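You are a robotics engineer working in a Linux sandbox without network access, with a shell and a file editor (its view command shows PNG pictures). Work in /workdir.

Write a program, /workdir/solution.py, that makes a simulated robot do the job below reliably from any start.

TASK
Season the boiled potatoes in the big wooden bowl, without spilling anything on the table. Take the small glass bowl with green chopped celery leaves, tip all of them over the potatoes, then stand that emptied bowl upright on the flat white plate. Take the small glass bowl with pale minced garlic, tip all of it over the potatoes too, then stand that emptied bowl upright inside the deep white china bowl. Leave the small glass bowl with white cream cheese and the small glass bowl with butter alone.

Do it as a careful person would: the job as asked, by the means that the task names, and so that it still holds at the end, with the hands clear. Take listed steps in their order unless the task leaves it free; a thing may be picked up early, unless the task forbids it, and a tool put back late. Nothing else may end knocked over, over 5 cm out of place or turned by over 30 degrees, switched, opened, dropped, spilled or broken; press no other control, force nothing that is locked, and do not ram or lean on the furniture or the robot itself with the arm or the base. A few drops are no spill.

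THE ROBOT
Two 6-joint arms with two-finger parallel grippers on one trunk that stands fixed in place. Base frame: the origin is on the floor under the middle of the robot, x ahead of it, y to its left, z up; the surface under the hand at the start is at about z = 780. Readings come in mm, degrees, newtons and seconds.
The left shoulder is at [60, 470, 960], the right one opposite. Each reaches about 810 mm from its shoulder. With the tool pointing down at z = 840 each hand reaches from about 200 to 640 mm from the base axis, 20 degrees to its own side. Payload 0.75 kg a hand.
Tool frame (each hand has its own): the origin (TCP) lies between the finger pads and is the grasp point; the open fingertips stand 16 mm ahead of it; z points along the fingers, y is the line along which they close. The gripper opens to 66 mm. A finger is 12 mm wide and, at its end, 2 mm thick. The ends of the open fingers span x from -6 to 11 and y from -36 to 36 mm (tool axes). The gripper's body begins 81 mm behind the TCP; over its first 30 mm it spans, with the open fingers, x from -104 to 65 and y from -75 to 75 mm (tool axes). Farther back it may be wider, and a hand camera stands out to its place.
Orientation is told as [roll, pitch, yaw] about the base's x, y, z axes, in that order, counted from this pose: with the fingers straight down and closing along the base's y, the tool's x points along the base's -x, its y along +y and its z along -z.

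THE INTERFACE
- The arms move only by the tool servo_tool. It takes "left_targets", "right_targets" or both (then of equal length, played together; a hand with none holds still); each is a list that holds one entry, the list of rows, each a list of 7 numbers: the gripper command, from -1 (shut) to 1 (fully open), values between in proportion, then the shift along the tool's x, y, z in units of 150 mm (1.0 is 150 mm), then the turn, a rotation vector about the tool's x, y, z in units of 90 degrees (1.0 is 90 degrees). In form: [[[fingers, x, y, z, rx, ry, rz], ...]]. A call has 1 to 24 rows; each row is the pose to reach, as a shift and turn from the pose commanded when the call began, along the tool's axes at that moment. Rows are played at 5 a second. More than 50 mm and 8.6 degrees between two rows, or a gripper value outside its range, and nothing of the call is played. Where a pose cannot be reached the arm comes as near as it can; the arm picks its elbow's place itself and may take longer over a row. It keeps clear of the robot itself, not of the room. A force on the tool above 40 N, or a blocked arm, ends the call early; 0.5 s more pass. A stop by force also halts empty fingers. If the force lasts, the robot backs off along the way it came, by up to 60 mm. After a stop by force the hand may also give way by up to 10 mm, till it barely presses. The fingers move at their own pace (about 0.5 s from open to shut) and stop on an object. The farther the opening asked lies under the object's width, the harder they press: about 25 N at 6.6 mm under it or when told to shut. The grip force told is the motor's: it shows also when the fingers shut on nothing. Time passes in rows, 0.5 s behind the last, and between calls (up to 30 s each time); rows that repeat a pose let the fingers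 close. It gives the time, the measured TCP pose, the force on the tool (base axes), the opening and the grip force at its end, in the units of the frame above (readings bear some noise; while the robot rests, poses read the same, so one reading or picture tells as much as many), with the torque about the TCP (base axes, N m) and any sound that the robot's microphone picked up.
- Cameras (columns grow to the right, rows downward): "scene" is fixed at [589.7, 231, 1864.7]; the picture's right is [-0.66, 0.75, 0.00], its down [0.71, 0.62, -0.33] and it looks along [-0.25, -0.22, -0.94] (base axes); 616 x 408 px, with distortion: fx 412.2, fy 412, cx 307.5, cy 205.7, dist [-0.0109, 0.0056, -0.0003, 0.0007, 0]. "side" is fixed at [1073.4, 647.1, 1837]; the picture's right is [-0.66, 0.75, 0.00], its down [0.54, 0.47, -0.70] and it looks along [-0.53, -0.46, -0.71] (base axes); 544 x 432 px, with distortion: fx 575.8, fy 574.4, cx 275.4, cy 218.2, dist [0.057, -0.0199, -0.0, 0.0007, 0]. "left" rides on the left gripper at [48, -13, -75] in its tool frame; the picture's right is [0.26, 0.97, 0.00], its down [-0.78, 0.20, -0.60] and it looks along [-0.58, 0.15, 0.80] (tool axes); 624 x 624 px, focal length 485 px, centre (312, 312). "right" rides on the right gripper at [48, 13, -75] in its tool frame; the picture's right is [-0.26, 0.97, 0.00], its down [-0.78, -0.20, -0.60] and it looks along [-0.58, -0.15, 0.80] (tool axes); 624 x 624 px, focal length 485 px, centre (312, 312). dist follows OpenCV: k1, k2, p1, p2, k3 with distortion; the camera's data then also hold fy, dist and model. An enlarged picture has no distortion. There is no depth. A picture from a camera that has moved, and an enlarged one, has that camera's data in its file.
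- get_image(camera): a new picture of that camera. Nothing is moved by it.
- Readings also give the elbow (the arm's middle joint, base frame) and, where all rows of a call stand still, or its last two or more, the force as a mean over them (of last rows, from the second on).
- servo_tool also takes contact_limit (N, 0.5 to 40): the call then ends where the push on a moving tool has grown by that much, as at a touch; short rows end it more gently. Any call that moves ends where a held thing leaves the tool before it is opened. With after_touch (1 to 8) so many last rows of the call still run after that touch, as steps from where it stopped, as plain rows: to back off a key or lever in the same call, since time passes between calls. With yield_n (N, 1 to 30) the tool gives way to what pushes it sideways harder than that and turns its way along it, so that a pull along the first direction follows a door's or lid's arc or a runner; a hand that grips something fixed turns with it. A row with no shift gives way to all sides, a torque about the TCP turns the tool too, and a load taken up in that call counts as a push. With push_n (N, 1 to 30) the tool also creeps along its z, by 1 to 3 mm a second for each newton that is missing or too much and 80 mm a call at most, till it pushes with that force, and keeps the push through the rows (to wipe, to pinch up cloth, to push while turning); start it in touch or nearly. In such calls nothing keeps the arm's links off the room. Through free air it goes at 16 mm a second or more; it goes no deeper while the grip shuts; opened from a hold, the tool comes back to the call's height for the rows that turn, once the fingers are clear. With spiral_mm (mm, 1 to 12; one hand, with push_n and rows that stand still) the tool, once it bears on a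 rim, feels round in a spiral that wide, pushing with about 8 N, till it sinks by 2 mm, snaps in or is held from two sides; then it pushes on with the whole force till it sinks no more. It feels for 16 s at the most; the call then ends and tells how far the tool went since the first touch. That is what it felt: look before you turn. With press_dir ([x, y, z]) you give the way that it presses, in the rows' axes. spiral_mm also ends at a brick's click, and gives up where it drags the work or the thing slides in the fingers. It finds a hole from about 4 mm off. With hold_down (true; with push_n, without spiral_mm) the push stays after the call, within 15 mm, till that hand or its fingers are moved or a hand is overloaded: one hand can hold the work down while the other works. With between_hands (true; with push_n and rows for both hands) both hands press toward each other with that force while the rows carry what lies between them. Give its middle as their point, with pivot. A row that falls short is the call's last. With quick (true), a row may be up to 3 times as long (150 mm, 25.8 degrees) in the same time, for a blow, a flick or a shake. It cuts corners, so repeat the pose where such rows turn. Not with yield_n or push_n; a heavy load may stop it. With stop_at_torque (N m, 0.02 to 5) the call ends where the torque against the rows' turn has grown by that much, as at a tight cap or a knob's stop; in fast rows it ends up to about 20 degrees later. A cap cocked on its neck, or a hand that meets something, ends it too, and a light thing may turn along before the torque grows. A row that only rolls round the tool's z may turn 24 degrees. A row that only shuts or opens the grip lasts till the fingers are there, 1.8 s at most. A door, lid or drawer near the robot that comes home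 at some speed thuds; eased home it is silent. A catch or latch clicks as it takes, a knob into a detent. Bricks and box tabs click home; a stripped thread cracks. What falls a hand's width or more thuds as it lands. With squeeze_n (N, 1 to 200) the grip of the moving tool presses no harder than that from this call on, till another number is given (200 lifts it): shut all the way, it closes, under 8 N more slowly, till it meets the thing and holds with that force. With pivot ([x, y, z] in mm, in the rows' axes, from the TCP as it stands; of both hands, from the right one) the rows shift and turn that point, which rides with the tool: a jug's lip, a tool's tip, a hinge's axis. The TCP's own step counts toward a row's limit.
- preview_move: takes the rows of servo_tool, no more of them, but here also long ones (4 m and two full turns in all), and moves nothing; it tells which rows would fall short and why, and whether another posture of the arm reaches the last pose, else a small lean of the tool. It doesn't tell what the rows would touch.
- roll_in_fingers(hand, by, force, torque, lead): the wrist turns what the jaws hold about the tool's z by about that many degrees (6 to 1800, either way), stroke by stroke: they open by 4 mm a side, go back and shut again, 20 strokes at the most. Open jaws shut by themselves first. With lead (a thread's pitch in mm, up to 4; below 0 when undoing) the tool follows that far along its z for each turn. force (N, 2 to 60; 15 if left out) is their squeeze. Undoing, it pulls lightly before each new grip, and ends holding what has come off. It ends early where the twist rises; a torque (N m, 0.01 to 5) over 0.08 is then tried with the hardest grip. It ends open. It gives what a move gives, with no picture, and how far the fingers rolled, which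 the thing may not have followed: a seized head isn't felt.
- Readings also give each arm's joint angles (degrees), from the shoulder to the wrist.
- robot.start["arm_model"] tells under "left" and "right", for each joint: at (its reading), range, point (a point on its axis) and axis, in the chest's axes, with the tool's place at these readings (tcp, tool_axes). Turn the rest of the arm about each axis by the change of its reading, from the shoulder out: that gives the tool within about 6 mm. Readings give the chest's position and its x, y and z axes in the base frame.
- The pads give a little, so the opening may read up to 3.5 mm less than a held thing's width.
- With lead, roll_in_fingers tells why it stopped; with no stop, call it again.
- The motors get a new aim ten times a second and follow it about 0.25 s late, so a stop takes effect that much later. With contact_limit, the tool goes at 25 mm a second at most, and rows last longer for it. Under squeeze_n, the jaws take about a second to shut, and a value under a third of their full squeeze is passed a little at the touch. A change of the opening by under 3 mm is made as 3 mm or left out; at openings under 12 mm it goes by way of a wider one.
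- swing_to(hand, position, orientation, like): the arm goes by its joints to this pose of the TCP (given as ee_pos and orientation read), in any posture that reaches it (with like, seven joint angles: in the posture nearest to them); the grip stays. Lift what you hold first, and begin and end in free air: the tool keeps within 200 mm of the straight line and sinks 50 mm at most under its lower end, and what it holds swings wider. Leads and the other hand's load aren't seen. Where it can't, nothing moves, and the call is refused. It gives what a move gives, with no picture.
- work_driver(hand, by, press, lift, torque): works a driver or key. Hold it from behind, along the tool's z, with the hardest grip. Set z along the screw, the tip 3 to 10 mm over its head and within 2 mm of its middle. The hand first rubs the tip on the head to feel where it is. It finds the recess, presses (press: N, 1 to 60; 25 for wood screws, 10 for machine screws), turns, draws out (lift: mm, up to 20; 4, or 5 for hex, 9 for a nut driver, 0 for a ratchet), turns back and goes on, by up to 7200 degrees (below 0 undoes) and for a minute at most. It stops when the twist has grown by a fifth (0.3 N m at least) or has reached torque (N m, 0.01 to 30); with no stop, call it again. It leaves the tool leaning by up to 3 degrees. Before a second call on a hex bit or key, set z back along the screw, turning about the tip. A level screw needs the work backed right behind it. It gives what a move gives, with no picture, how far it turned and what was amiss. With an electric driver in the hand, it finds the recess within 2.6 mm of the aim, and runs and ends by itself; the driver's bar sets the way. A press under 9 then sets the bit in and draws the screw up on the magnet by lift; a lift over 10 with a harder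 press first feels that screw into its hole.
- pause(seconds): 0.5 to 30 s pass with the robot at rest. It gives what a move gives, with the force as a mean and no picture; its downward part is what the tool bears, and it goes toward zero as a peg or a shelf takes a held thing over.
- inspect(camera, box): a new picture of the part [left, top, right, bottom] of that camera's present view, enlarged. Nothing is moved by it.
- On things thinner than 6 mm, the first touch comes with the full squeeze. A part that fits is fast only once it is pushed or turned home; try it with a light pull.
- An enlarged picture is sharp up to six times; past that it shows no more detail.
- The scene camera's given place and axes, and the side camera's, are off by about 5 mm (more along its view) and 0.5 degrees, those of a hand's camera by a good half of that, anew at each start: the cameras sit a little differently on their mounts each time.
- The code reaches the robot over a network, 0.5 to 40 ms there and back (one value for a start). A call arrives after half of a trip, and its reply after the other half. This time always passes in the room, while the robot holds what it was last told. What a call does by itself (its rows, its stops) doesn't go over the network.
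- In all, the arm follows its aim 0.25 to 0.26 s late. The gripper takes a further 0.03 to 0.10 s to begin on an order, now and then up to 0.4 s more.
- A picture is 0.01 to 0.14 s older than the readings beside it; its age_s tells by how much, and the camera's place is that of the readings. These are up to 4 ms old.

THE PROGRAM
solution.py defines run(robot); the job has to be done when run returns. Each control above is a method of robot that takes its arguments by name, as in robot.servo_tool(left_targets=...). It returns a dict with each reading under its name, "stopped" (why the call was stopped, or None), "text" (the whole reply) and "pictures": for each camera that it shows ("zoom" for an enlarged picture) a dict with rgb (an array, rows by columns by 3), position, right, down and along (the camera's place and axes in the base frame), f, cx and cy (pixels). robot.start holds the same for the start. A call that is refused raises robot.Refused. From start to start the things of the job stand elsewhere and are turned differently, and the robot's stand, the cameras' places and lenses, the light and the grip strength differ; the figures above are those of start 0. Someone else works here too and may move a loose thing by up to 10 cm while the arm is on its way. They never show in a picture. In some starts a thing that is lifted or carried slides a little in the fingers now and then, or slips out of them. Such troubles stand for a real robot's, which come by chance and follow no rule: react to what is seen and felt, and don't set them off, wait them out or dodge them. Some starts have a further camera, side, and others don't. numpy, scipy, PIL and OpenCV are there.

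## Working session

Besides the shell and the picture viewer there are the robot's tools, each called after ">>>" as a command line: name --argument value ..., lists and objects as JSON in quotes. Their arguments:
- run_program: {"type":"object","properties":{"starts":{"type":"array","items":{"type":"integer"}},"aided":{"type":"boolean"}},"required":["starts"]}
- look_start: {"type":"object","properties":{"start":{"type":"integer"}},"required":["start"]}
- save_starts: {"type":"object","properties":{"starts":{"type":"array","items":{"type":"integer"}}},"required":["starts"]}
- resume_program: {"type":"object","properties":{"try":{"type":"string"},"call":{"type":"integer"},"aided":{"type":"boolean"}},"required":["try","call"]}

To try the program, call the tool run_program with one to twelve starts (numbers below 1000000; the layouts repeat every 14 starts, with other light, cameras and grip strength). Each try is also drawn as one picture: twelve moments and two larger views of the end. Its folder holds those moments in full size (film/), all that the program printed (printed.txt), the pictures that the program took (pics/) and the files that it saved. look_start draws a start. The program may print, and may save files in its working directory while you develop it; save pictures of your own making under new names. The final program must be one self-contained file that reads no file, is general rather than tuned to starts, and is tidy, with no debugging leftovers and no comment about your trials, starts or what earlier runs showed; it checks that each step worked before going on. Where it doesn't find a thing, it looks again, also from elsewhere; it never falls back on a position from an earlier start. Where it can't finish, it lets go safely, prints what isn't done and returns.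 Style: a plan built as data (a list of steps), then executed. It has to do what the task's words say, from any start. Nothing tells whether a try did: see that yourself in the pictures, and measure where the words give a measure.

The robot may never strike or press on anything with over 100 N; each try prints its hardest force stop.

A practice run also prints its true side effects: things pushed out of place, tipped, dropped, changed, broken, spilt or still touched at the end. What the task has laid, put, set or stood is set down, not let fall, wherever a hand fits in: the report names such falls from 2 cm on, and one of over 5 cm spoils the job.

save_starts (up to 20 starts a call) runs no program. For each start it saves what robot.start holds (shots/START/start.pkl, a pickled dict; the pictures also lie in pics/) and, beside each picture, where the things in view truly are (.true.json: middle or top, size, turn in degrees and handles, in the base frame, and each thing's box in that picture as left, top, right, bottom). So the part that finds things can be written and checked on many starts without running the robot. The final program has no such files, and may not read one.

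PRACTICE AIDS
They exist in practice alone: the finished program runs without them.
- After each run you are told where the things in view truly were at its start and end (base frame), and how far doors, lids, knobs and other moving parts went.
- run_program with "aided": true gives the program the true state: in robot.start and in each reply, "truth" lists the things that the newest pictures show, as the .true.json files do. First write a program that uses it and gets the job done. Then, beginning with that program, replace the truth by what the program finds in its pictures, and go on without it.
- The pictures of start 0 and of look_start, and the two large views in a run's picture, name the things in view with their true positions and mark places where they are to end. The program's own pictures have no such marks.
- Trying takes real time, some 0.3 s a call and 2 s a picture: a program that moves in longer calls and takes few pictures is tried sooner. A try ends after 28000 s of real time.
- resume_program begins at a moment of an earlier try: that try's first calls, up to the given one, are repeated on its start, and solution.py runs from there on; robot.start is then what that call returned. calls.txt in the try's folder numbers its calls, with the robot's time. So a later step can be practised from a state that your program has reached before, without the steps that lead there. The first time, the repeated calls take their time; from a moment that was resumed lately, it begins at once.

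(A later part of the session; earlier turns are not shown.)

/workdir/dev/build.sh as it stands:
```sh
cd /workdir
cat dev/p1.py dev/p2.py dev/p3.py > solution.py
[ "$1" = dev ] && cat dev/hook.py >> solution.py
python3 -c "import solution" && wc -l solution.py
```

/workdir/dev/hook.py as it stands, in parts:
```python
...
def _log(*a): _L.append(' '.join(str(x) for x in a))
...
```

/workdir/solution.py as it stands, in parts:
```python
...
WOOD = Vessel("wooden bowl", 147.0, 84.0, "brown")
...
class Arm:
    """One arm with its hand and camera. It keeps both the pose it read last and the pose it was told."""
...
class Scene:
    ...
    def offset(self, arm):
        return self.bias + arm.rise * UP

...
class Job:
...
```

View /workdir/tmp/a.png

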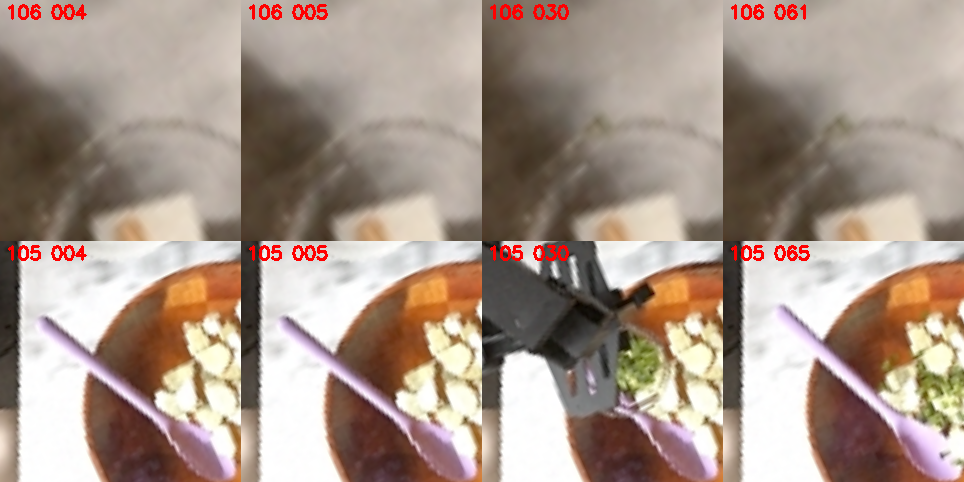

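```bash
cd /workdir && cat > dev/chunk.py <<'E'

_play3=Arm.play; _tip3=Job.tip; _C={'on':False,'ims':[]}
def _chunked(self,poses,**k):
    if not _C['on'] or len(poses)<9: return _play3(self,poses,**k)
    for i in range(0,len(poses),4):
        _play3(self,poses[i:i+4],**k)
        r=self.robot.get_image(camera='side'); r2=self.robot.get_image(camera='scene')
        T=[(t['centre'],t['tilt']) for t in r['truth']+r2['truth'] if t['name']=='serving spoon'][:1]
        G=[(t['centre'],t['tilt']) for t in r['truth']+r2['truth'] if t['name']=='small glass bowl' and t['centre'][2]>850][:1]
        _log('SPOON',_S['n'],T,G)
Arm.play=_chunked
def _tip4(self,step):
    _C['on']=True
    _log('BY',np.array(self.scene.bystanders).round().tolist(),self.scene.offset(self.arms[0]),self.scene.places[WOOD])
    _tip3(self,step); raise RuntimeError('stop')
Job.tip=_tip4
E
sh dev/build.sh dev; cat dev/chunk.py >> solution.py
```

```text
1186 solution.py
```

>>> run_program --starts '[105]' --aided true

```text
start 105: the program ran to its end; ended at 80 s after 126 calls; force stops 0; side effects: herb bowl is still touched; picture: runs/079_start105/film.png
truly, at the start (base frame, mm): small glass bowl middle [600.0, -230.0, 801.0], turned -90.0 degrees; wooden bowl middle [580.0, 0.0, 822.0], turned -90.0 degrees; side plate middle [445.0, -240.0, 790.0], turned -90.0 degrees; small glass bowl middle [588.0, 363.0, 801.0], turned -141.0 degrees; serving dish middle [407.0, 279.0, 814.0], turned -162.0 degrees; serving spoon middle [484.0, -4.0, 845.0], turned -134.0 degrees; potato piece middle [507.0, 11.0, 798.0], turned -89.0 degrees; potato piece middle [531.0, -2.0, 815.0], turned -97.0 degrees; potato piece middle [570.0, 45.0, 814.0], turned -86.0 degrees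; potato piece middle [523.0, -19.0, 798.0], turned -93.0 degrees; potato piece middle [552.0, 24.0, 797.0], turned -91.0 degrees; potato piece middle [563.0, 0.0, 811.0], turned -85.0 degrees; potato piece middle [584.0, 22.0, 809.0], turned -97.0 degrees; potato piece middle [601.0, 69.0, 803.0], turned -92.0 degrees
truly, at the end (base frame, mm): small glass bowl middle [505.0, -60.0, 900.0], turned -53.0 degrees; wooden bowl middle [580.0, 0.0, 822.0], turned -90.0 degrees; side plate middle [445.0, -240.0, 790.0], turned -90.0 degrees; small glass bowl middle [588.0, 363.0, 801.0], turned -141.0 degrees; serving dish middle [407.0, 279.0, 814.0], turned -162.0 degrees; serving spoon middle [492.0, -6.0, 842.0], turned -131.0 degrees; potato piece middle [537.0, -59.0, 800.0], turned -90.0 degrees; potato piece middle [554.0, -75.0, 801.0], turned -92.0 degrees; potato piece middle [559.0, -41.0, 813.0], turned -89.0 degrees; potato piece middle [581.0, -61.0, 814.0], turned -87.0 degrees; potato piece middle [588.0, -93.0, 807.0], turned -90.0 degrees; potato piece middle [522.0, -19.0, 798.0], turned -92.0 degrees; potato piece middle [544.0, -38.0, 794.0], turned -98.0 degrees; potato piece middle [531.0, -2.0, 814.0], turned -98.0 degrees; potato piece middle [570.0, -65.0, 793.0], turned -90.0 degrees; potato piece middle [590.0, -38.0, 814.0], turned -91.0 degrees
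Traceback (most recent call last):
  File "solution.py", line 1184, in run
    try: _run(p)
         ~~~~^^^
  File "solution.py", line 1120, in run
    if not attempt(robot, getattr(job, step.action), step):
           ~~~~~~~^^^^^^^^^^^^^^^^^^^^^^^^^^^^^^^^^^^^^^^^
  File "solution.py", line 1109, in attempt
    action(*arguments)
    ~~~~~~^^^^^^^^^^^^
  File "solution.py", line 1201, in _tip4
    _tip3(self,step); raise RuntimeError('stop')
                      ^^^^^^^^^^^^^^^^^^^^^^^^^^
RuntimeError: stop
```

```bash
cd /workdir && cp dev/final_078.py solution.py; grep -A200 "^BY" runs/079_start105/log.txt | grep "BY\|SPOON\| r n" | sed 's/F \[[^]]*\]//; s/gap.*q /q /; s/res.*//' | paste -sd' ' | sed 's/ *#/\n#/g' | cut -c1-420
```

```text
BY [[-180.0, -90.0, 16.0, 917.0], [-165.0, -90.0, 16.0, 909.0], [-165.0, -75.0, 16.0, 905.0], [-150.0, -75.0, 16.0, 896.0], [-150.0, -60.0, 16.0, 893.0], [-135.0, -60.0, 16.0, 884.0], [-135.0, -45.0, 16.0, 881.0], [-120.0, -45.0, 16.0, 873.0], [-30.0, 15.0, 16.0, 854.0], [-30.0, 30.0, 16.0, 854.0], [-15.0, 15.0, 16.0, 854.0], [-15.0, 30.0, 16.0, 854.0], [0.0, 45.0, 16.0, 854.0], [0.0, 60.0, 16.0, 854.0]] [10.6 -9.5 -
#23 r n4 [ 567.3 -258.7  864.9] lag [ -5.   -5.8 -28.7] [-1.9  2.7  0.1]  q [  20.   36.   77.   11.   54. -110.]  SPOON 25 [] []
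#26 r n4 [ 573.9 -257.4  951.4] lag [ -1.   -3.  -30.8] [-1.9  2.6  0.1]  q [  20.   32.   66.    9.   68. -107.]  SPOON 28 [] [([607.0, -235.0, 932.0], 4)]
#29 r n4 [ 534.6 -179.7  973.3] lag [-1.2 -4.  -8.9] [-1.4  0.4 -0.5]  q [  27.   32.   62.   12.   72. -120.]  SPOON 31 [([484.0, -4.0, 845.0], 41)] [([559.0, -146.0, 952.0], 3)]
#32 r n4 [ 496.9 -101.   973.3] lag [ 0.3 -4.1 -8.9] [-1.7  0.3 -0.4]  q [  35.   39.   50.   15.   82. -133.]  SPOON 34 [([484.0, -4.0, 845.0], 41)] [([509.0, -61.0, 950.0], 4)]
#35 r n2 [497.7 -99.9 949.7] lag [ 1.1 -3.  -5.1] [-1.4  0.  -0.1]  q [  35.   39.   54.   15.   77. -134.]  SPOON 37 [([484.0, -4.0, 845.0], 41)] [([509.0, -60.0, 926.0], 4)]
#40 r n4 [507.7 -82.9 945. ] lag [ 1.6 -3.6 -9.2] [-1.6  0.2  0.4]  q [  36.   39.   56.   16.   70. -123.]  SPOON 42 [([484.0, -4.0, 845.0], 41)] [([526.0, -44.0, 924.0], 0)]
#43 r n4 [519.  -52.1 940.6] lag [  1.3  -3.2 -12.7] [-1.7  0.5  0.4]  q [  38.   39.   58.   15.   57. -102.]  SPOON 45 [([484.0, -4.0, 845.0], 41)] [([547.0, -18.0, 926.0], 9)]
#46 r n4 [525.1 -24.2 941.3] lag [  0.7  -3.9 -12.3] [-1.8  0.3  0.3]  q [ 41.  39.  61.  13.  46. -79.]  SPOON 48 [([484.0, -4.0, 845.0], 41)] [([559.0, 2.0, 930.0], 19)]
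#49 r n4 [531.6  -0.7 948.3] lag [ 1.8 -4.5 -6.9] [-1.6 -0.3  0.4]  q [ 43.  39.  62.  12.  36. -59.]  SPOON 51 [([484.0, -4.0, 845.0], 41)] [([568.0, 18.0, 939.0], 30)]
#52 r n4 [538.4  19.9 946.5] lag [  0.4  -3.9 -10.4] [-1.8 -0.2  0.3]  q [ 44.  41.  62.  16.  28. -45.]  SPOON 54 [([484.0, -4.0, 845.0], 41)] [([574.0, 33.0, 934.0], 42)]
#55 r n4 [545.6  37.8 950.5] lag [-2.4  0.1 -6.3] [-1.6 -0.2  0.6]  q [ 44.  43.  63.  30.  20. -44.]  SPOON 57 [([484.0, -4.0, 845.0], 41)] [([578.0, 50.0, 934.0], 54)]
#58 r n4 [548.6  37.  943.4] lag [ -0.9   0.5 -10.1] [-1.6 -0.5  0.7]  q [ 42.  43.  70.  83.  13. -85.]  SPOON 60 [([484.0, -4.0, 845.0], 41)] [([577.0, 51.0, 922.0], 66)]
#61 r n4 [549.6  26.6 943.6] lag [ 0.5 -1.1 -7.1] [-1.5 -0.4  0.2]  q [  41.   43.   76.  132.   23. -123.]  SPOON 63 [([484.0, -4.0, 845.0], 41)] [([573.0, 47.0, 918.0], 79)]
#64 r n4 [547.4  14.2 953.8] lag [-0.2 -0.1 -6. ] [-1.6 -0.2  0.3]  q [  39.   44.   81.  146.   38. -129.]  SPOON 66 [([484.0, -4.0, 845.0], 41)] [([567.0, 41.0, 927.0], 92)]
#67 r n4 [545.3  -0.5 972.4] lag [-0.1  0.5 -6.5] [-1.7 -0.5  0.1]  q [  38.   45.   84.  154.   53. -128.]  SPOON 69 [([484.0, -4.0, 845.0], 41)] [([562.0, 34.0, 948.0], 106)]
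#70 r n4 [542.  -14.4 983.7] lag [ -1.3   0.4 -11.8] [-2.1  0.4  0.4]  q [  38.   49.   84.  160.   67. -125.]  SPOON 72 [([484.0, -4.0, 845.0], 41)] [([557.0, 27.0, 963.0], 120)]
#73 r n4 [ 541.9  -26.3 1011.8] lag [ -0.   -1.8 -12.6] [-2.3  0.4  0.2]  q [  38.   52.   80.  166.   78. -121.]  SPOON 75 [([484.0, -4.0, 845.0], 41)] [([557.0, 20.0, 998.0], 134)]
#76 r n4 [ 550.2  -35.4 1007.1] lag [ 0.3  0.4 -9.4] [-1.4 -0.1 -0. ]  q [ 36.  53.  78. 160.  79. -97.]  SPOON 78 [([484.0, -4.0, 845.0], 41)] [([556.0, 19.0, 987.0], 138)]
#79 r n4 [ 564.5  -44.1 1004.4] lag [-1.5  0.4 -9.9] [-1.5  0.3  0.1]  q [ 31.  54.  73. 146.  77. -63.]  SPOON 81 [([484.0, -4.0, 845.0], 41)] [([554.0, 16.0, 977.0], 136)]
#82 r n1 [ 569.3  -44.8 1001.6] lag [ -1.3   1.  -11.1] [-1.7  0.2  0. ]  q [ 30.  56.  70. 143.  76. -55.]  SPOON 84 [([484.0, -4.0, 845.0], 41)] [([555.0, 15.0, 973.0], 135)]
#85 r n4 [568.8 -45.  996.6] lag [ -1.8   0.8 -10.1] [-1.8  0.4  0.3]  q [ 30.  56.  70. 142.  77. -55.]  SPOON 87 [([484.0, -4.0, 845.0], 41)] [([554.0, 15.0, 967.0], 135)]
#88 r n4 [570.2 -44.6 995.1] lag [ -0.4   1.2 -17.6] [-2.1  1.   0.3]  q [ 30.  56.  70. 142.  76. -54.]  SPOON 90 [([484.0, -4.0, 845.0], 41)] [([555.0, 15.0, 966.0], 134)]
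#91 r n1 [570.2 -44.6 995.4] lag [ -0.4   1.2 -17.3] [-2.1  0.9  0.3]  q [ 30.  56.  70. 142.  76. -54.]  SPOON 93 [([484.0, -4.0, 845.0], 41)] [([555.0, 15.0, 966.0], 134)]
#94 r n4 [560.5 -40.5 979.8] lag [  3.1   0.4 -36.4] [-2.7  2.2  0.2]  q [ 33.  56.  76. 153.  77. -80.]  SPOON 96 [([484.0, -4.0, 845.0], 41)] [([558.0, 17.0, 954.0], 135)]
#97 r n4 [547.2 -28.9 990.1] lag [  3.3   0.7 -36.1] [-3.3  2.1  0.2]  q [  38.   55.   78.  165.   80. -112.]  SPOON 99 [([484.0, -4.0, 845.0], 41)] [([559.0, 20.0, 974.0], 136)]
#100 r n4 [543.5 -11.3 957.3] lag [ -0.3   0.5 -34.3] [-2.2  1.9  0.4]  q [  38.   50.   84.  159.   64. -125.]  SPOON 102 [([484.0, -4.0, 845.0], 41)] [([558.0, 28.0, 934.0], 115)]
#103 r n4 [546.8  12.8 913.9] lag [ -1.3  -5.2 -40.8] [-2.3  2.6 -0.2]  q [  39.   46.   81.  145.   35. -129.]  SPOON 105 [([489.0, -5.0, 843.0], 21)] [([566.0, 37.0, 886.0], 87)]
#106 r n4 [547.2  32.6 907.8] lag [ -2.3  -5.3 -47. ] [-2.7  3.  -0.2]  q [ 42.  46.  69.  68.  13. -71.]  SPOON 108 [([492.0, -6.0, 842.0], 26)] [([575.0, 45.0, 885.0], 61)]
#109 r n4 [537.4  18.6 912.8] lag [ -0.6  -5.2 -44.1] [-3.2  2.3 -0.5]  q [ 44.  44.  63.  16.  27. -44.]  SPOON 111 [([492.0, -6.0, 842.0], 26)] [([572.0, 31.0, 898.0], 40)]
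#112 r n4 [527.3   1.4 913.8] lag [ -2.5  -2.4 -41.4] [-3.1  2.  -0. ]  q [ 43.  42.  63.  12.  36. -58.]  SPOON 114 [([492.0, -6.0, 842.0], 26)] [([563.0, 19.0, 902.0], 28)]
#115 r n4 [521.2 -24.4 911.3] lag [ -3.2  -4.1 -42.3] [-3.2  2.1 -0.1]  q [ 41.  41.  62.  13.  45. -78.]  SPOON 117 [([492.0, -6.0, 842.0], 26)] [([555.0, 1.0, 899.0], 17)]
#118 r n4 [514.4 -53.  912.7] lag [ -3.3  -4.1 -40.6] [-3.5  2.2 -0.1]  q [  39.   41.   60.   14.   56. -101.]  SPOON 120 [([492.0, -6.0, 842.0], 26)] [([542.0, -20.0, 896.0], 7)]
#121 r n4 [503.4 -81.6 922. ] lag [ -2.7  -2.3 -32.2] [-2.9  2.  -0.1]  q [  36.   41.   56.   15.   69. -122.]  SPOON 123 [([492.0, -6.0, 842.0], 26)] [([521.0, -43.0, 900.0], 2)]
#124 r n2 [494.6 -99.8 924.7] lag [ -2.   -2.9 -30.1] [-2.5  1.8 -0.3]  q [  35.   41.   55.   15.   76. -134.]  SPOON 126 [([492.0, -6.0, 842.0], 26)] [([505.0, -60.0, 900.0], 6)]
```

```bash
cd /workdir && ls dev && cat dev/p3.py
```

```text
after.py
aim.py
ba.py
base.py
build.sh
chunk.py
cmp.py
collect.py
crop.py
crop2.py
dep.py
dep2.py
e1.py
e2.py
e3.py
e4.py
e5.py
e6.py
e7.py
e7v.py
e8.py
e9.py
empty.py
ends.py
fault.py
fin.py
fin2.py
final_043.py
final_078.py
force_left.py
g1.py
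g2.py
g3.py
g4.py
g5.py
hook.py
k1.py
k2.py
k3.py
l1.py
l2.py
l3.py
l4.py
left.py
lg.sh
lib.py
marg.py
old
old2
old3
p1.py
p1_prev.py
p2.py
p2_043.py
p3.py
p3_043.py
pairs.py
probe.py
probeh.py
probev.py
rs.py
sh1.py
sh2.py
show.py
shut.py
shut2.py
shutv.py
slide.py
specks.py
spoon.py
spoon2.py
stray.py
t1.py
t10.py
t11.py
t2.py
t3.py
t4.py
t5.py
t6.py
t7.py
t8.py
t9.py
tang.py
tilt.py
v.py
v1.py
v2.py
v3.py
v4.py
v5.py
v6.py
v7.py
vis.py
when.py
when2.py
when3.py
# ---------------------------------------------------------------- finding things

TABLE_MIDDLE = np.array([480.0, 20.0, TABLE])
TILES = [np.array([x, y, FILL_Z]) for x in (360.0, 640.0) for y in (-300.0, 30.0, 360.0)]
LOOKOUTS = np.array([[61.0, 5.0, 67.0, -3.0, 101.0, 20.0],  # postures from which a hand's camera overlooks the table
                     [54.0, 0.0, 73.0, 0.0, 107.0, 54.0],
                     [37.0, -18.0, 92.0, 0.0, 107.0, 37.0]])


class Scene:
    """Where the middles of the rims are, as the fixed cameras tell."""

    def __init__(self, robot, arms):
        self.robot, self.arms = robot, arms
        self.cameras = [name for name in ("scene", "side") if name in robot.start["pictures"]]
        self.places = {}
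        self.bystanders = []     # spoon and jug as cylinders, with x and y counted from the wooden bowl
        self.bias = np.zeros(3)  # from a place in these pictures to the same place for the hands

    def look(self, camera):
        return View(self.robot.get_image(camera=camera)["pictures"][camera])

    def enlarge(self, camera, wide, centre, half):
        corners = wide.project(centre + 1.1 * half * spokes(UP, 12))
        low = np.clip(corners.min(0), 0, wide.size - 20)
        high = np.clip(corners.max(0), low + 20, wide.size)
        reply = self.robot.inspect(camera=camera, box=[int(v) for v in (*low, *high)])
        return View(reply["pictures"]["zoom"], white=wide.white)

    def hand_views(self):
        """Pictures that the free hands take from high over the table."""
        for arm in self.arms:
            for lookout in LOOKOUTS if arm.gap > 0 else []:
                arm.swing(lookout)
                view = arm.look_past_fingers()
                arm.park()
                yield view, TABLE_MIDDLE, 520

    def wide_views(self):
        for camera in self.cameras:
            yield self.look(camera), TABLE_MIDDLE, 520
        yield from self.hand_views()

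    def close_views(self, tiles):
        for camera in self.cameras:
            wide = self.look(camera)
            for tile in tiles:
                yield self.enlarge(camera, wide, tile, 215), tile, 200
        yield from self.hand_views()

    def find_vessels(self, vessels):
        missing = list(vessels)
        for view, centre, reach in self.wide_views():
            for vessel in list(missing):
                score, place = match_vessel(view, vessel, at_height(centre, vessel.rim_z), reach, least=0.75)
                if score > 0.66:
                    self.places[vessel] = place
                    missing.remove(vessel)
                    if vessel is WOOD:
                        self.bystanders = self.find_bystanders(view, place) or self.bystanders
            if not missing:
                return
        raise Setback(f"the {missing[0].name} isn't to be seen")

    @staticmethod
    def find_bystanders(view, wood):
        """The spoon that leans in the wooden bowl, and the jug beside it."""
        grid, image, valid = view.plan(wood + 25 * UP, 260, 2.0)
        spoon = (grid - wood)[colour_mask("purple", image, view.white) & valid]
        cells = np.unique(np.round(spoon[:, :2] / 15), axis=0) * 15
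        found = [(x, y, 16.0, WOOD.rim_z + 20 + 0.6 * np.clip(np.hypot(x, y) - WOOD.radius, -50, 75)) for x, y in cells]
        score, jug = match_vessel(view, JUG, at_height(wood, JUG.rim_z), 260)
        return found + ([(*(jug - wood)[:2], 100.0, TABLE + 120)] if score > 0.55 else [])

    def find_filled(self, glass, hint):
        for view, centre, reach in self.close_views(sorted(TILES, key=lambda tile: apart(tile, hint))):
            share, patch = match_filling(view, glass, centre, reach, self.places[WOOD])
            if share > 0.6:
                score, place = match_ring(view, at_height(patch, glass.rim_z), 25)
                if score > 0.45:
                    self.places[glass] = place
                    return
        raise Setback(f"the {glass.name} isn't to be seen")

    def find_emptied(self, glass, hint, reach):
        for view, _, _ in self.close_views([hint]):
            score, place = match_ring(view, hint, reach)
            if score > 0.4:
                self.places[glass] = place
                return
        raise Setback(f"the emptied {glass.name} isn't to be seen")

    def still_there(self, vessel):
        """Whether a vessel that a hand partly hides shows where it was."""
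        for camera in self.cameras:
            score, place = match_vessel(self.look(camera), vessel, self.places[vessel], 120)
            if score > 0.3:
                return apart(place, self.places[vessel]) < (15 if camera == self.cameras[0] else 35)
        return False

    def offset(self, arm):
        return self.bias + arm.rise * UP

    def place(self, vessel, arm):
        return self.places[vessel] + self.offset(arm)

    def obstacles(self, arm, *but):
        """All that stands about, as cylinders (x, y, radius, top) where that arm will meet them."""
        wood = self.places[WOOD]
        cylinders = [(*place[:2], vessel.radius + 2, place[2]) for vessel, place in self.places.items() if vessel not in but]
        cylinders += [(wood[0] + x, wood[1] + y, radius, top) for x, y, radius, top in self.bystanders]
        return np.array(cylinders) + np.insert(self.offset(arm), 2, 0.0)


# ---------------------------------------------------------------- doing the steps

WIDE_GAP, SLIM_GAP, NARROW_GAP = 34.0, 16.0, 7.0  # openings of the jaws on the way in and out
EMPTY_JAWS = 1.0                                  # a glass wall keeps them wider than this
SAFE_DEPTH = -1.0                                 # a shallower pinch is renewed before tipping
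ATTEMPTS = 6


@dataclass
class Bowl:
    """How far the work on one glass bowl has got."""
    arm: Arm = None
    grip: Grip = None          # while it is held
    origin: np.ndarray = None  # where the hand took it from
    pattern: np.ndarray = None  # of its filling, as the hand's camera saw it then
    takings: int = 0
    tippings: int = 0
    emptied: bool = False
    leftovers: bool = False
    stood: bool = False
    checked: bool = False


class Job:
    def __init__(self, robot):
        self.arms = [Arm(robot, side) for side in ("right", "left")]
        for arm in self.arms:
            if arm.side in robot.start["pictures"]:
                arm.calibrate(robot.start["pictures"][arm.side])
        self.scene = Scene(robot, self.arms)
        self.bowls = {step.glass: Bowl() for step in PLAN}

    def due(self, step):
        bowl = self.bowls[step.glass]
        done = {"take": bowl.grip is not None or bowl.stood, "tip": bowl.emptied, "stand": bowl.stood, "check": bowl.checked}
        return not done[step.action]

    # ---- take

    def take(self, step):
        glass, target, bowl, scene = step.glass, step.target, self.bowls[step.glass], self.scene
        before = scene.places.get(glass)
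        for arm in self.arms:
            arm.park()
        scene.find_vessels([WOOD, PLATE, CHINA])
        if bowl.tippings:
            scene.find_emptied(glass, at_height(before, glass.rim_z), 110)
        else:
            scene.find_filled(glass, scene.places[target] if before is None else before)
        seen = scene.places[glass]
        arm = bowl.arm = min(self.arms, key=lambda a: sum(apart(a.linkage.shoulder, scene.places[v]) for v in (glass, target)))
        housed = apart(seen, scene.places[target]) < target.radius - GLASS_FOOT
        guess = scene.place(glass, arm) + housed * target.floor * UP
        grip = Grip(arm.sense)
        azimuth = choose_azimuth(arm, grip, guess, scene.obstacles(arm, glass, target if housed else None))
        if azimuth is None:
            raise Setback(f"there is no room for the hand at the {glass.name}")
        arm.gap = JAW_SPAN
        arm.swing_to(*grip.overlooking(guess, azimuth))

        rim, axis = self.spot_glass(arm.look(), guess, 50)
        seen_twice = before is not None and apart(before, seen) < 6
        if apart(rim, guess) > 28 and not seen_twice:
            raise Setback(f"the {glass.name} isn't where it was seen")
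        rim = arm.place + arm.level(axis) @ (rim - arm.place)
        tight = housed and target.tight
        try:
            rim = self.pinch(arm, azimuth, rim, tight, glass.leafy and not bowl.tippings)
        except Setback:
            if tight and bowl.leftovers:  # the last bits aren't worth upsetting it
                bowl.emptied = bowl.stood = True
            raise
        if not bowl.tippings:
            scene.bias, arm.rise = FLAT * (rim - seen), rim[2] - glass.rim_z
        bowl.grip, bowl.origin = Grip(arm.sense, rim[2] - arm.place[2]), rim
        bowl.takings += 1
        bowl.pattern = bowl.grip.pattern(arm.look_past_fingers(), *arm.pose)

    @staticmethod
    def spot_glass(view, guess, reach):
        """The middle and axis of a standing glass bowl's rim, as a hand's camera shows it from above."""
        score, centre = match_glass(view, guess, reach, 0.12)
        share, centre, axis = fit_glass(view, centre, 8.0)
        if score < 0.25 or share < 0.25 or angle_between(axis, UP) > 14:
            raise Setback("no upright glass bowl shows under the hand")
        return centre, axis

    @staticmethod
    def track_glass(view, rim, reach):
        """The middle of that rim from close by, where the fingers hide much of it; None if it doesn't show."""
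        score, centre = match_glass(view, rim, reach, 0.0)
        share, centre, _ = fit_glass(view, centre, 0.4)
        return centre if min(score, share) > 0.15 else None

    def pinch(self, arm, azimuth, rim, tight, leafy):
        """Come down with a finger on either side of the wall, and shut them; gives the rim's last place.
        The jaws narrow while their tips are above the filling. Above leaves they close lightly and glide
        down the wall, since a leaf that got between finger and wall would be flicked out."""
        grip = Grip(arm.sense, flare=GLASS_FLARE - 6 * tight)

        def come_to(*heights):
            place, axes = grip.upright(rim, azimuth)
            for height in heights:
                arm.steer(place - height * axes[:, 2], axes)

        arm.gap = SLIM_GAP if tight else WIDE_GAP
        come_to(NEAR + 20, NEAR)
        rim = self.track_glass(arm.look(), rim, 14)
        if rim is None:
            raise Setback("the glass bowl no longer shows under the hand")
        come_to(NEAR - 15, 15)
        closer = self.track_glass(arm.look(), rim, 10)
        rim = rim if closer is None else closer
        place, axes = grip.upright(rim, azimuth)
        if abs((place - arm.place) @ axes[:, 1]) > 5:
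            come_to(13)
        arm.set_jaws(NARROW_GAP)
        if leafy:
            come_to(9)
            arm.shut_jaws(TOUCH)
            come_to(3, -1)
        else:
            come_to(6, 0)
        arm.shut_jaws(SQUEEZE)
        if not EMPTY_JAWS < arm.opening < NARROW_GAP or arm.place[2] > place[2] + 8:
            raise Setback("the fingers didn't get the glass bowl's wall")
        return rim

    def carry(self, glass, place, axes):
        """Take the bowl to that pose of the hand, above what stands between."""
        bowl = self.bowls[glass]
        arm, grip = bowl.arm, bowl.grip
        start, end = grip.rim(*arm.pose), grip.rim(place, axes)
        height = carry_height(start, end, self.scene.obstacles(arm, glass)) + SAG
        first = grip.upright(at_height(start, max(height, start[2])), grip.azimuth(arm.axes))
        arm.follow([first, (place + max(0.0, height - end[2]) * UP, axes), (place, axes)])
        if arm.opening < EMPTY_JAWS:
            raise Setback(f"the {glass.name} has slipped out of the fingers")

    def confirm_from_aside(self, glass, vessel, pose):
        """Hold the bowl aside while that vessel is found anew, and come back to the pose if it hasn't moved."""
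        bowl, before = self.bowls[glass], self.scene.places[vessel]
        arm = bowl.arm
        aside = at_height(arm.linkage.shoulder + 470 * heading(-5 * arm.sense), TABLE + 200)
        self.carry(glass, *bowl.grip.upright(aside, -65 * arm.sense))
        self.scene.find_vessels([vessel])
        if apart(before, self.scene.places[vessel]) > 8:
            raise Setback(f"the {vessel.name} wasn't where it had been seen")
        self.carry(glass, *pose)

    def put_back(self, glass):
        bowl = self.bowls[glass]
        arm = bowl.arm
        azimuth = choose_azimuth(arm, bowl.grip, bowl.origin, self.scene.obstacles(arm, glass), arm.pose)
        azimuth = bowl.grip.azimuth(arm.axes) if azimuth is None else azimuth
        self.carry(glass, *bowl.grip.upright(bowl.origin + HOVER * UP, azimuth))
        self.scene.places[glass] = self.set_down(bowl, bowl.origin, azimuth) - self.scene.offset(arm)

    # ---- tip

    def tip(self, step):
        glass, bowl, scene = step.glass, self.bowls[step.glass], self.scene
        arm = bowl.arm
        poses = choose_pour(arm, bowl.grip, scene.place(step.target, arm), scene.obstacles(arm, glass), arm.pose)
        if poses is None:
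            raise Setback(f"the arm can't tip the {glass.name} over the potatoes")
        self.carry(glass, *poses[0])
        if not bowl.tippings:
            bowl.grip = bowl.grip.as_slid(bowl.pattern, arm.look_past_fingers(), *arm.pose)
        if bowl.grip.depth < SAFE_DEPTH and bowl.takings < 3:
            self.put_back(glass)
            raise Setback(f"the {glass.name} has slid in the fingers")
        if not scene.still_there(step.target):
            self.confirm_from_aside(glass, step.target, poses[0])
        try:
            arm.follow(poses, stride=20.0, twist=7.0)
            place, axes = poses[-1]
            arm.play([(place + lift * UP, axes) for lift in (0, 0, 14, -6, 14, -6, 14, 0, 0)])
            bowl.tippings += 1
            bowl.emptied, bowl.leftovers = True, False
        finally:
            reached = np.argmin([np.linalg.norm(turn_vector(arm.axes.T @ axes)) for _, axes in poses])
            arm.follow(poses[reached::-1], stride=30.0, twist=8.4)

    # ---- stand

    def stand(self, step):
        glass, target, bowl, scene = step.glass, step.target, self.bowls[step.glass], self.scene
        arm = bowl.arm
        seat = (target.floor + GLASS_HEIGHT - target.height) * UP
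        goal = scene.place(target, arm)
        azimuth = choose_azimuth(arm, bowl.grip, goal + seat, scene.obstacles(arm, glass, target), arm.pose)
        if azimuth is None:
            raise Setback(f"there is no room for the hand at the {target.name}")
        leaning = turn(-28 * heading(azimuth + 90)) @ bowl.grip.upright(goal, azimuth)[1]
        lookout = bowl.grip.holding(at_height(goal, TABLE + arm.rise + 150), leaning)
        self.carry(glass, *lookout)
        view = arm.look_past_fingers()
        view.mask(view.project(bowl.grip.rim(*arm.pose) + (GLASS_RADIUS + 2) * spokes(arm.axes @ bowl.grip.axis, 60)))
        score, seen = match_vessel(view, target, goal, 40, step=1.0, least=0.22)
        if score > 0.45:
            goal = seen
        else:
            self.confirm_from_aside(glass, target, lookout)
        rim = self.set_down(bowl, goal + seat, azimuth, tight=target.tight)
        scene.places[glass] = rim - scene.offset(arm)

        view = arm.look()
        rim = self.spot_glass(view, rim, 30)[0]
        score, seen = match_vessel(view, target, at_height(goal, rim[2] - seat[2]), 40, step=1.0, least=0.3)
        if score > 0.45 and apart(rim, seen) > target.room + 9 and bowl.takings < 4:
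            raise Setback(f"the {glass.name} stands off the middle of the {target.name}")
        bowl.leftovers = shows_leftovers(view, glass, rim)
        if bowl.leftovers and bowl.tippings < (2 if target.tight else 3):
            bowl.emptied = False
            raise Setback(f"something is left in the {glass.name}")
        bowl.stood = True

    @staticmethod
    def set_down(bowl, rim, azimuth, tight=False):
        """Lower the bowl till it bears, let go and draw the fingers out; gives the rim's place.
        Where it is tight, the hand leans in over the bowl."""
        arm, grip = bowl.arm, bowl.grip
        place, axes = grip.upright(rim, azimuth)
        if tight:
            inward = unit(FLAT * (rim - place))
            lean = turn(5 * np.cross(UP, inward))
            edge = rim - GLASS_HEIGHT * UP + GLASS_FOOT * inward
            place, axes = edge + lean @ (place - edge) + 4 * inward, lean @ axes
        for height in (75, 40, 22):
            arm.steer(place + height * UP, axes)
        free = [min(arm.resistance(), 6.0)]
        while arm.resistance() < np.median(free) + 4.2:
            free.append(arm.resistance())
            if len(free) > 14:
                raise Setback("the glass bowl met nothing to stand on")
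            arm.shift(-4 * UP)
        if arm.place[2] > place[2] + 27:
            raise Setback("the glass bowl met something too soon")
        rim = grip.rim(*arm.pose)
        arm.shift((arm.resistance() - np.median(free)) * UP)
        bowl.grip = None
        Job.withdraw(arm)
        arm.steer(*grip.overlooking(rim, azimuth), stride=20.0)
        return rim

    @staticmethod
    def withdraw(arm):
        """Open the jaws a little and draw them back along the fingers, then open them wide."""
        arm.set_jaws(max(arm.gap, SLIM_GAP))
        arm.shift(-(SAG + NEAR + 10) * arm.axes[:, 2], stride=10.0)
        arm.gap = JAW_SPAN

    # ---- check

    def check(self, step):
        bowl, scene = self.bowls[step.glass], self.scene
        for arm in self.arms:
            arm.park()
        scene.find_vessels([step.target])
        seat = at_height(scene.places[step.target], step.glass.rim_z + step.target.floor)
        try:
            scene.find_emptied(step.glass, seat, step.target.room + 20)
        except Setback:
            bowl.stood = False
            raise
        bowl.checked = True

    # ---- when something has gone wrong

    def recover(self):
        """Note a bowl that has got away, and bring the empty hands up into free air."""
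        for glass, bowl in self.bowls.items():
            if bowl.grip is not None and bowl.arm.opening < EMPTY_JAWS:
                self.scene.places[glass] = at_height(bowl.grip.rim(*bowl.arm.pose) - self.scene.bias, glass.rim_z)
                bowl.grip = None
        for arm in self.arms:
            if arm.gap < JAW_SPAN and not any(bowl.grip and bowl.arm is arm for bowl in self.bowls.values()):
                self.withdraw(arm)
                arm.shift((HOVER - NEAR) * UP)

    def clear_hands(self):
        """Put a bowl that is still held back where it came from, and swing the arms aside."""
        for glass, bowl in self.bowls.items():
            if bowl.grip is not None:
                self.put_back(glass)
        for arm in self.arms:
            arm.park()


def attempt(robot, action, *arguments):
    """Run an action; print what went wrong with it and tell whether it worked."""
    try:
        action(*arguments)
        return True
    except (Setback, robot.Refused) as trouble:
        print(f"Trouble: {trouble}.")
        return False


def run(robot):
    job = Job(robot)
    failures = dict.fromkeys(PLAN, 0)
    while (step := next(filter(job.due, PLAN), None)) is not None and failures[step] < ATTEMPTS:
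        if not attempt(robot, getattr(job, step.action), step):
            failures[step] += 1
            attempt(robot, job.recover)
    for _ in range(3):
        if attempt(robot, job.clear_hands):
            break
        attempt(robot, job.recover)
    undone = [step.words for step in PLAN if job.due(step)]
    undone += [f"get the last bits out of the {glass.name}" for glass, bowl in job.bowls.items() if bowl.leftovers]
    print(f"Not done: {'; '.join(undone)}." if undone else "Both bowls are emptied over the potatoes and stand in their places.")
```

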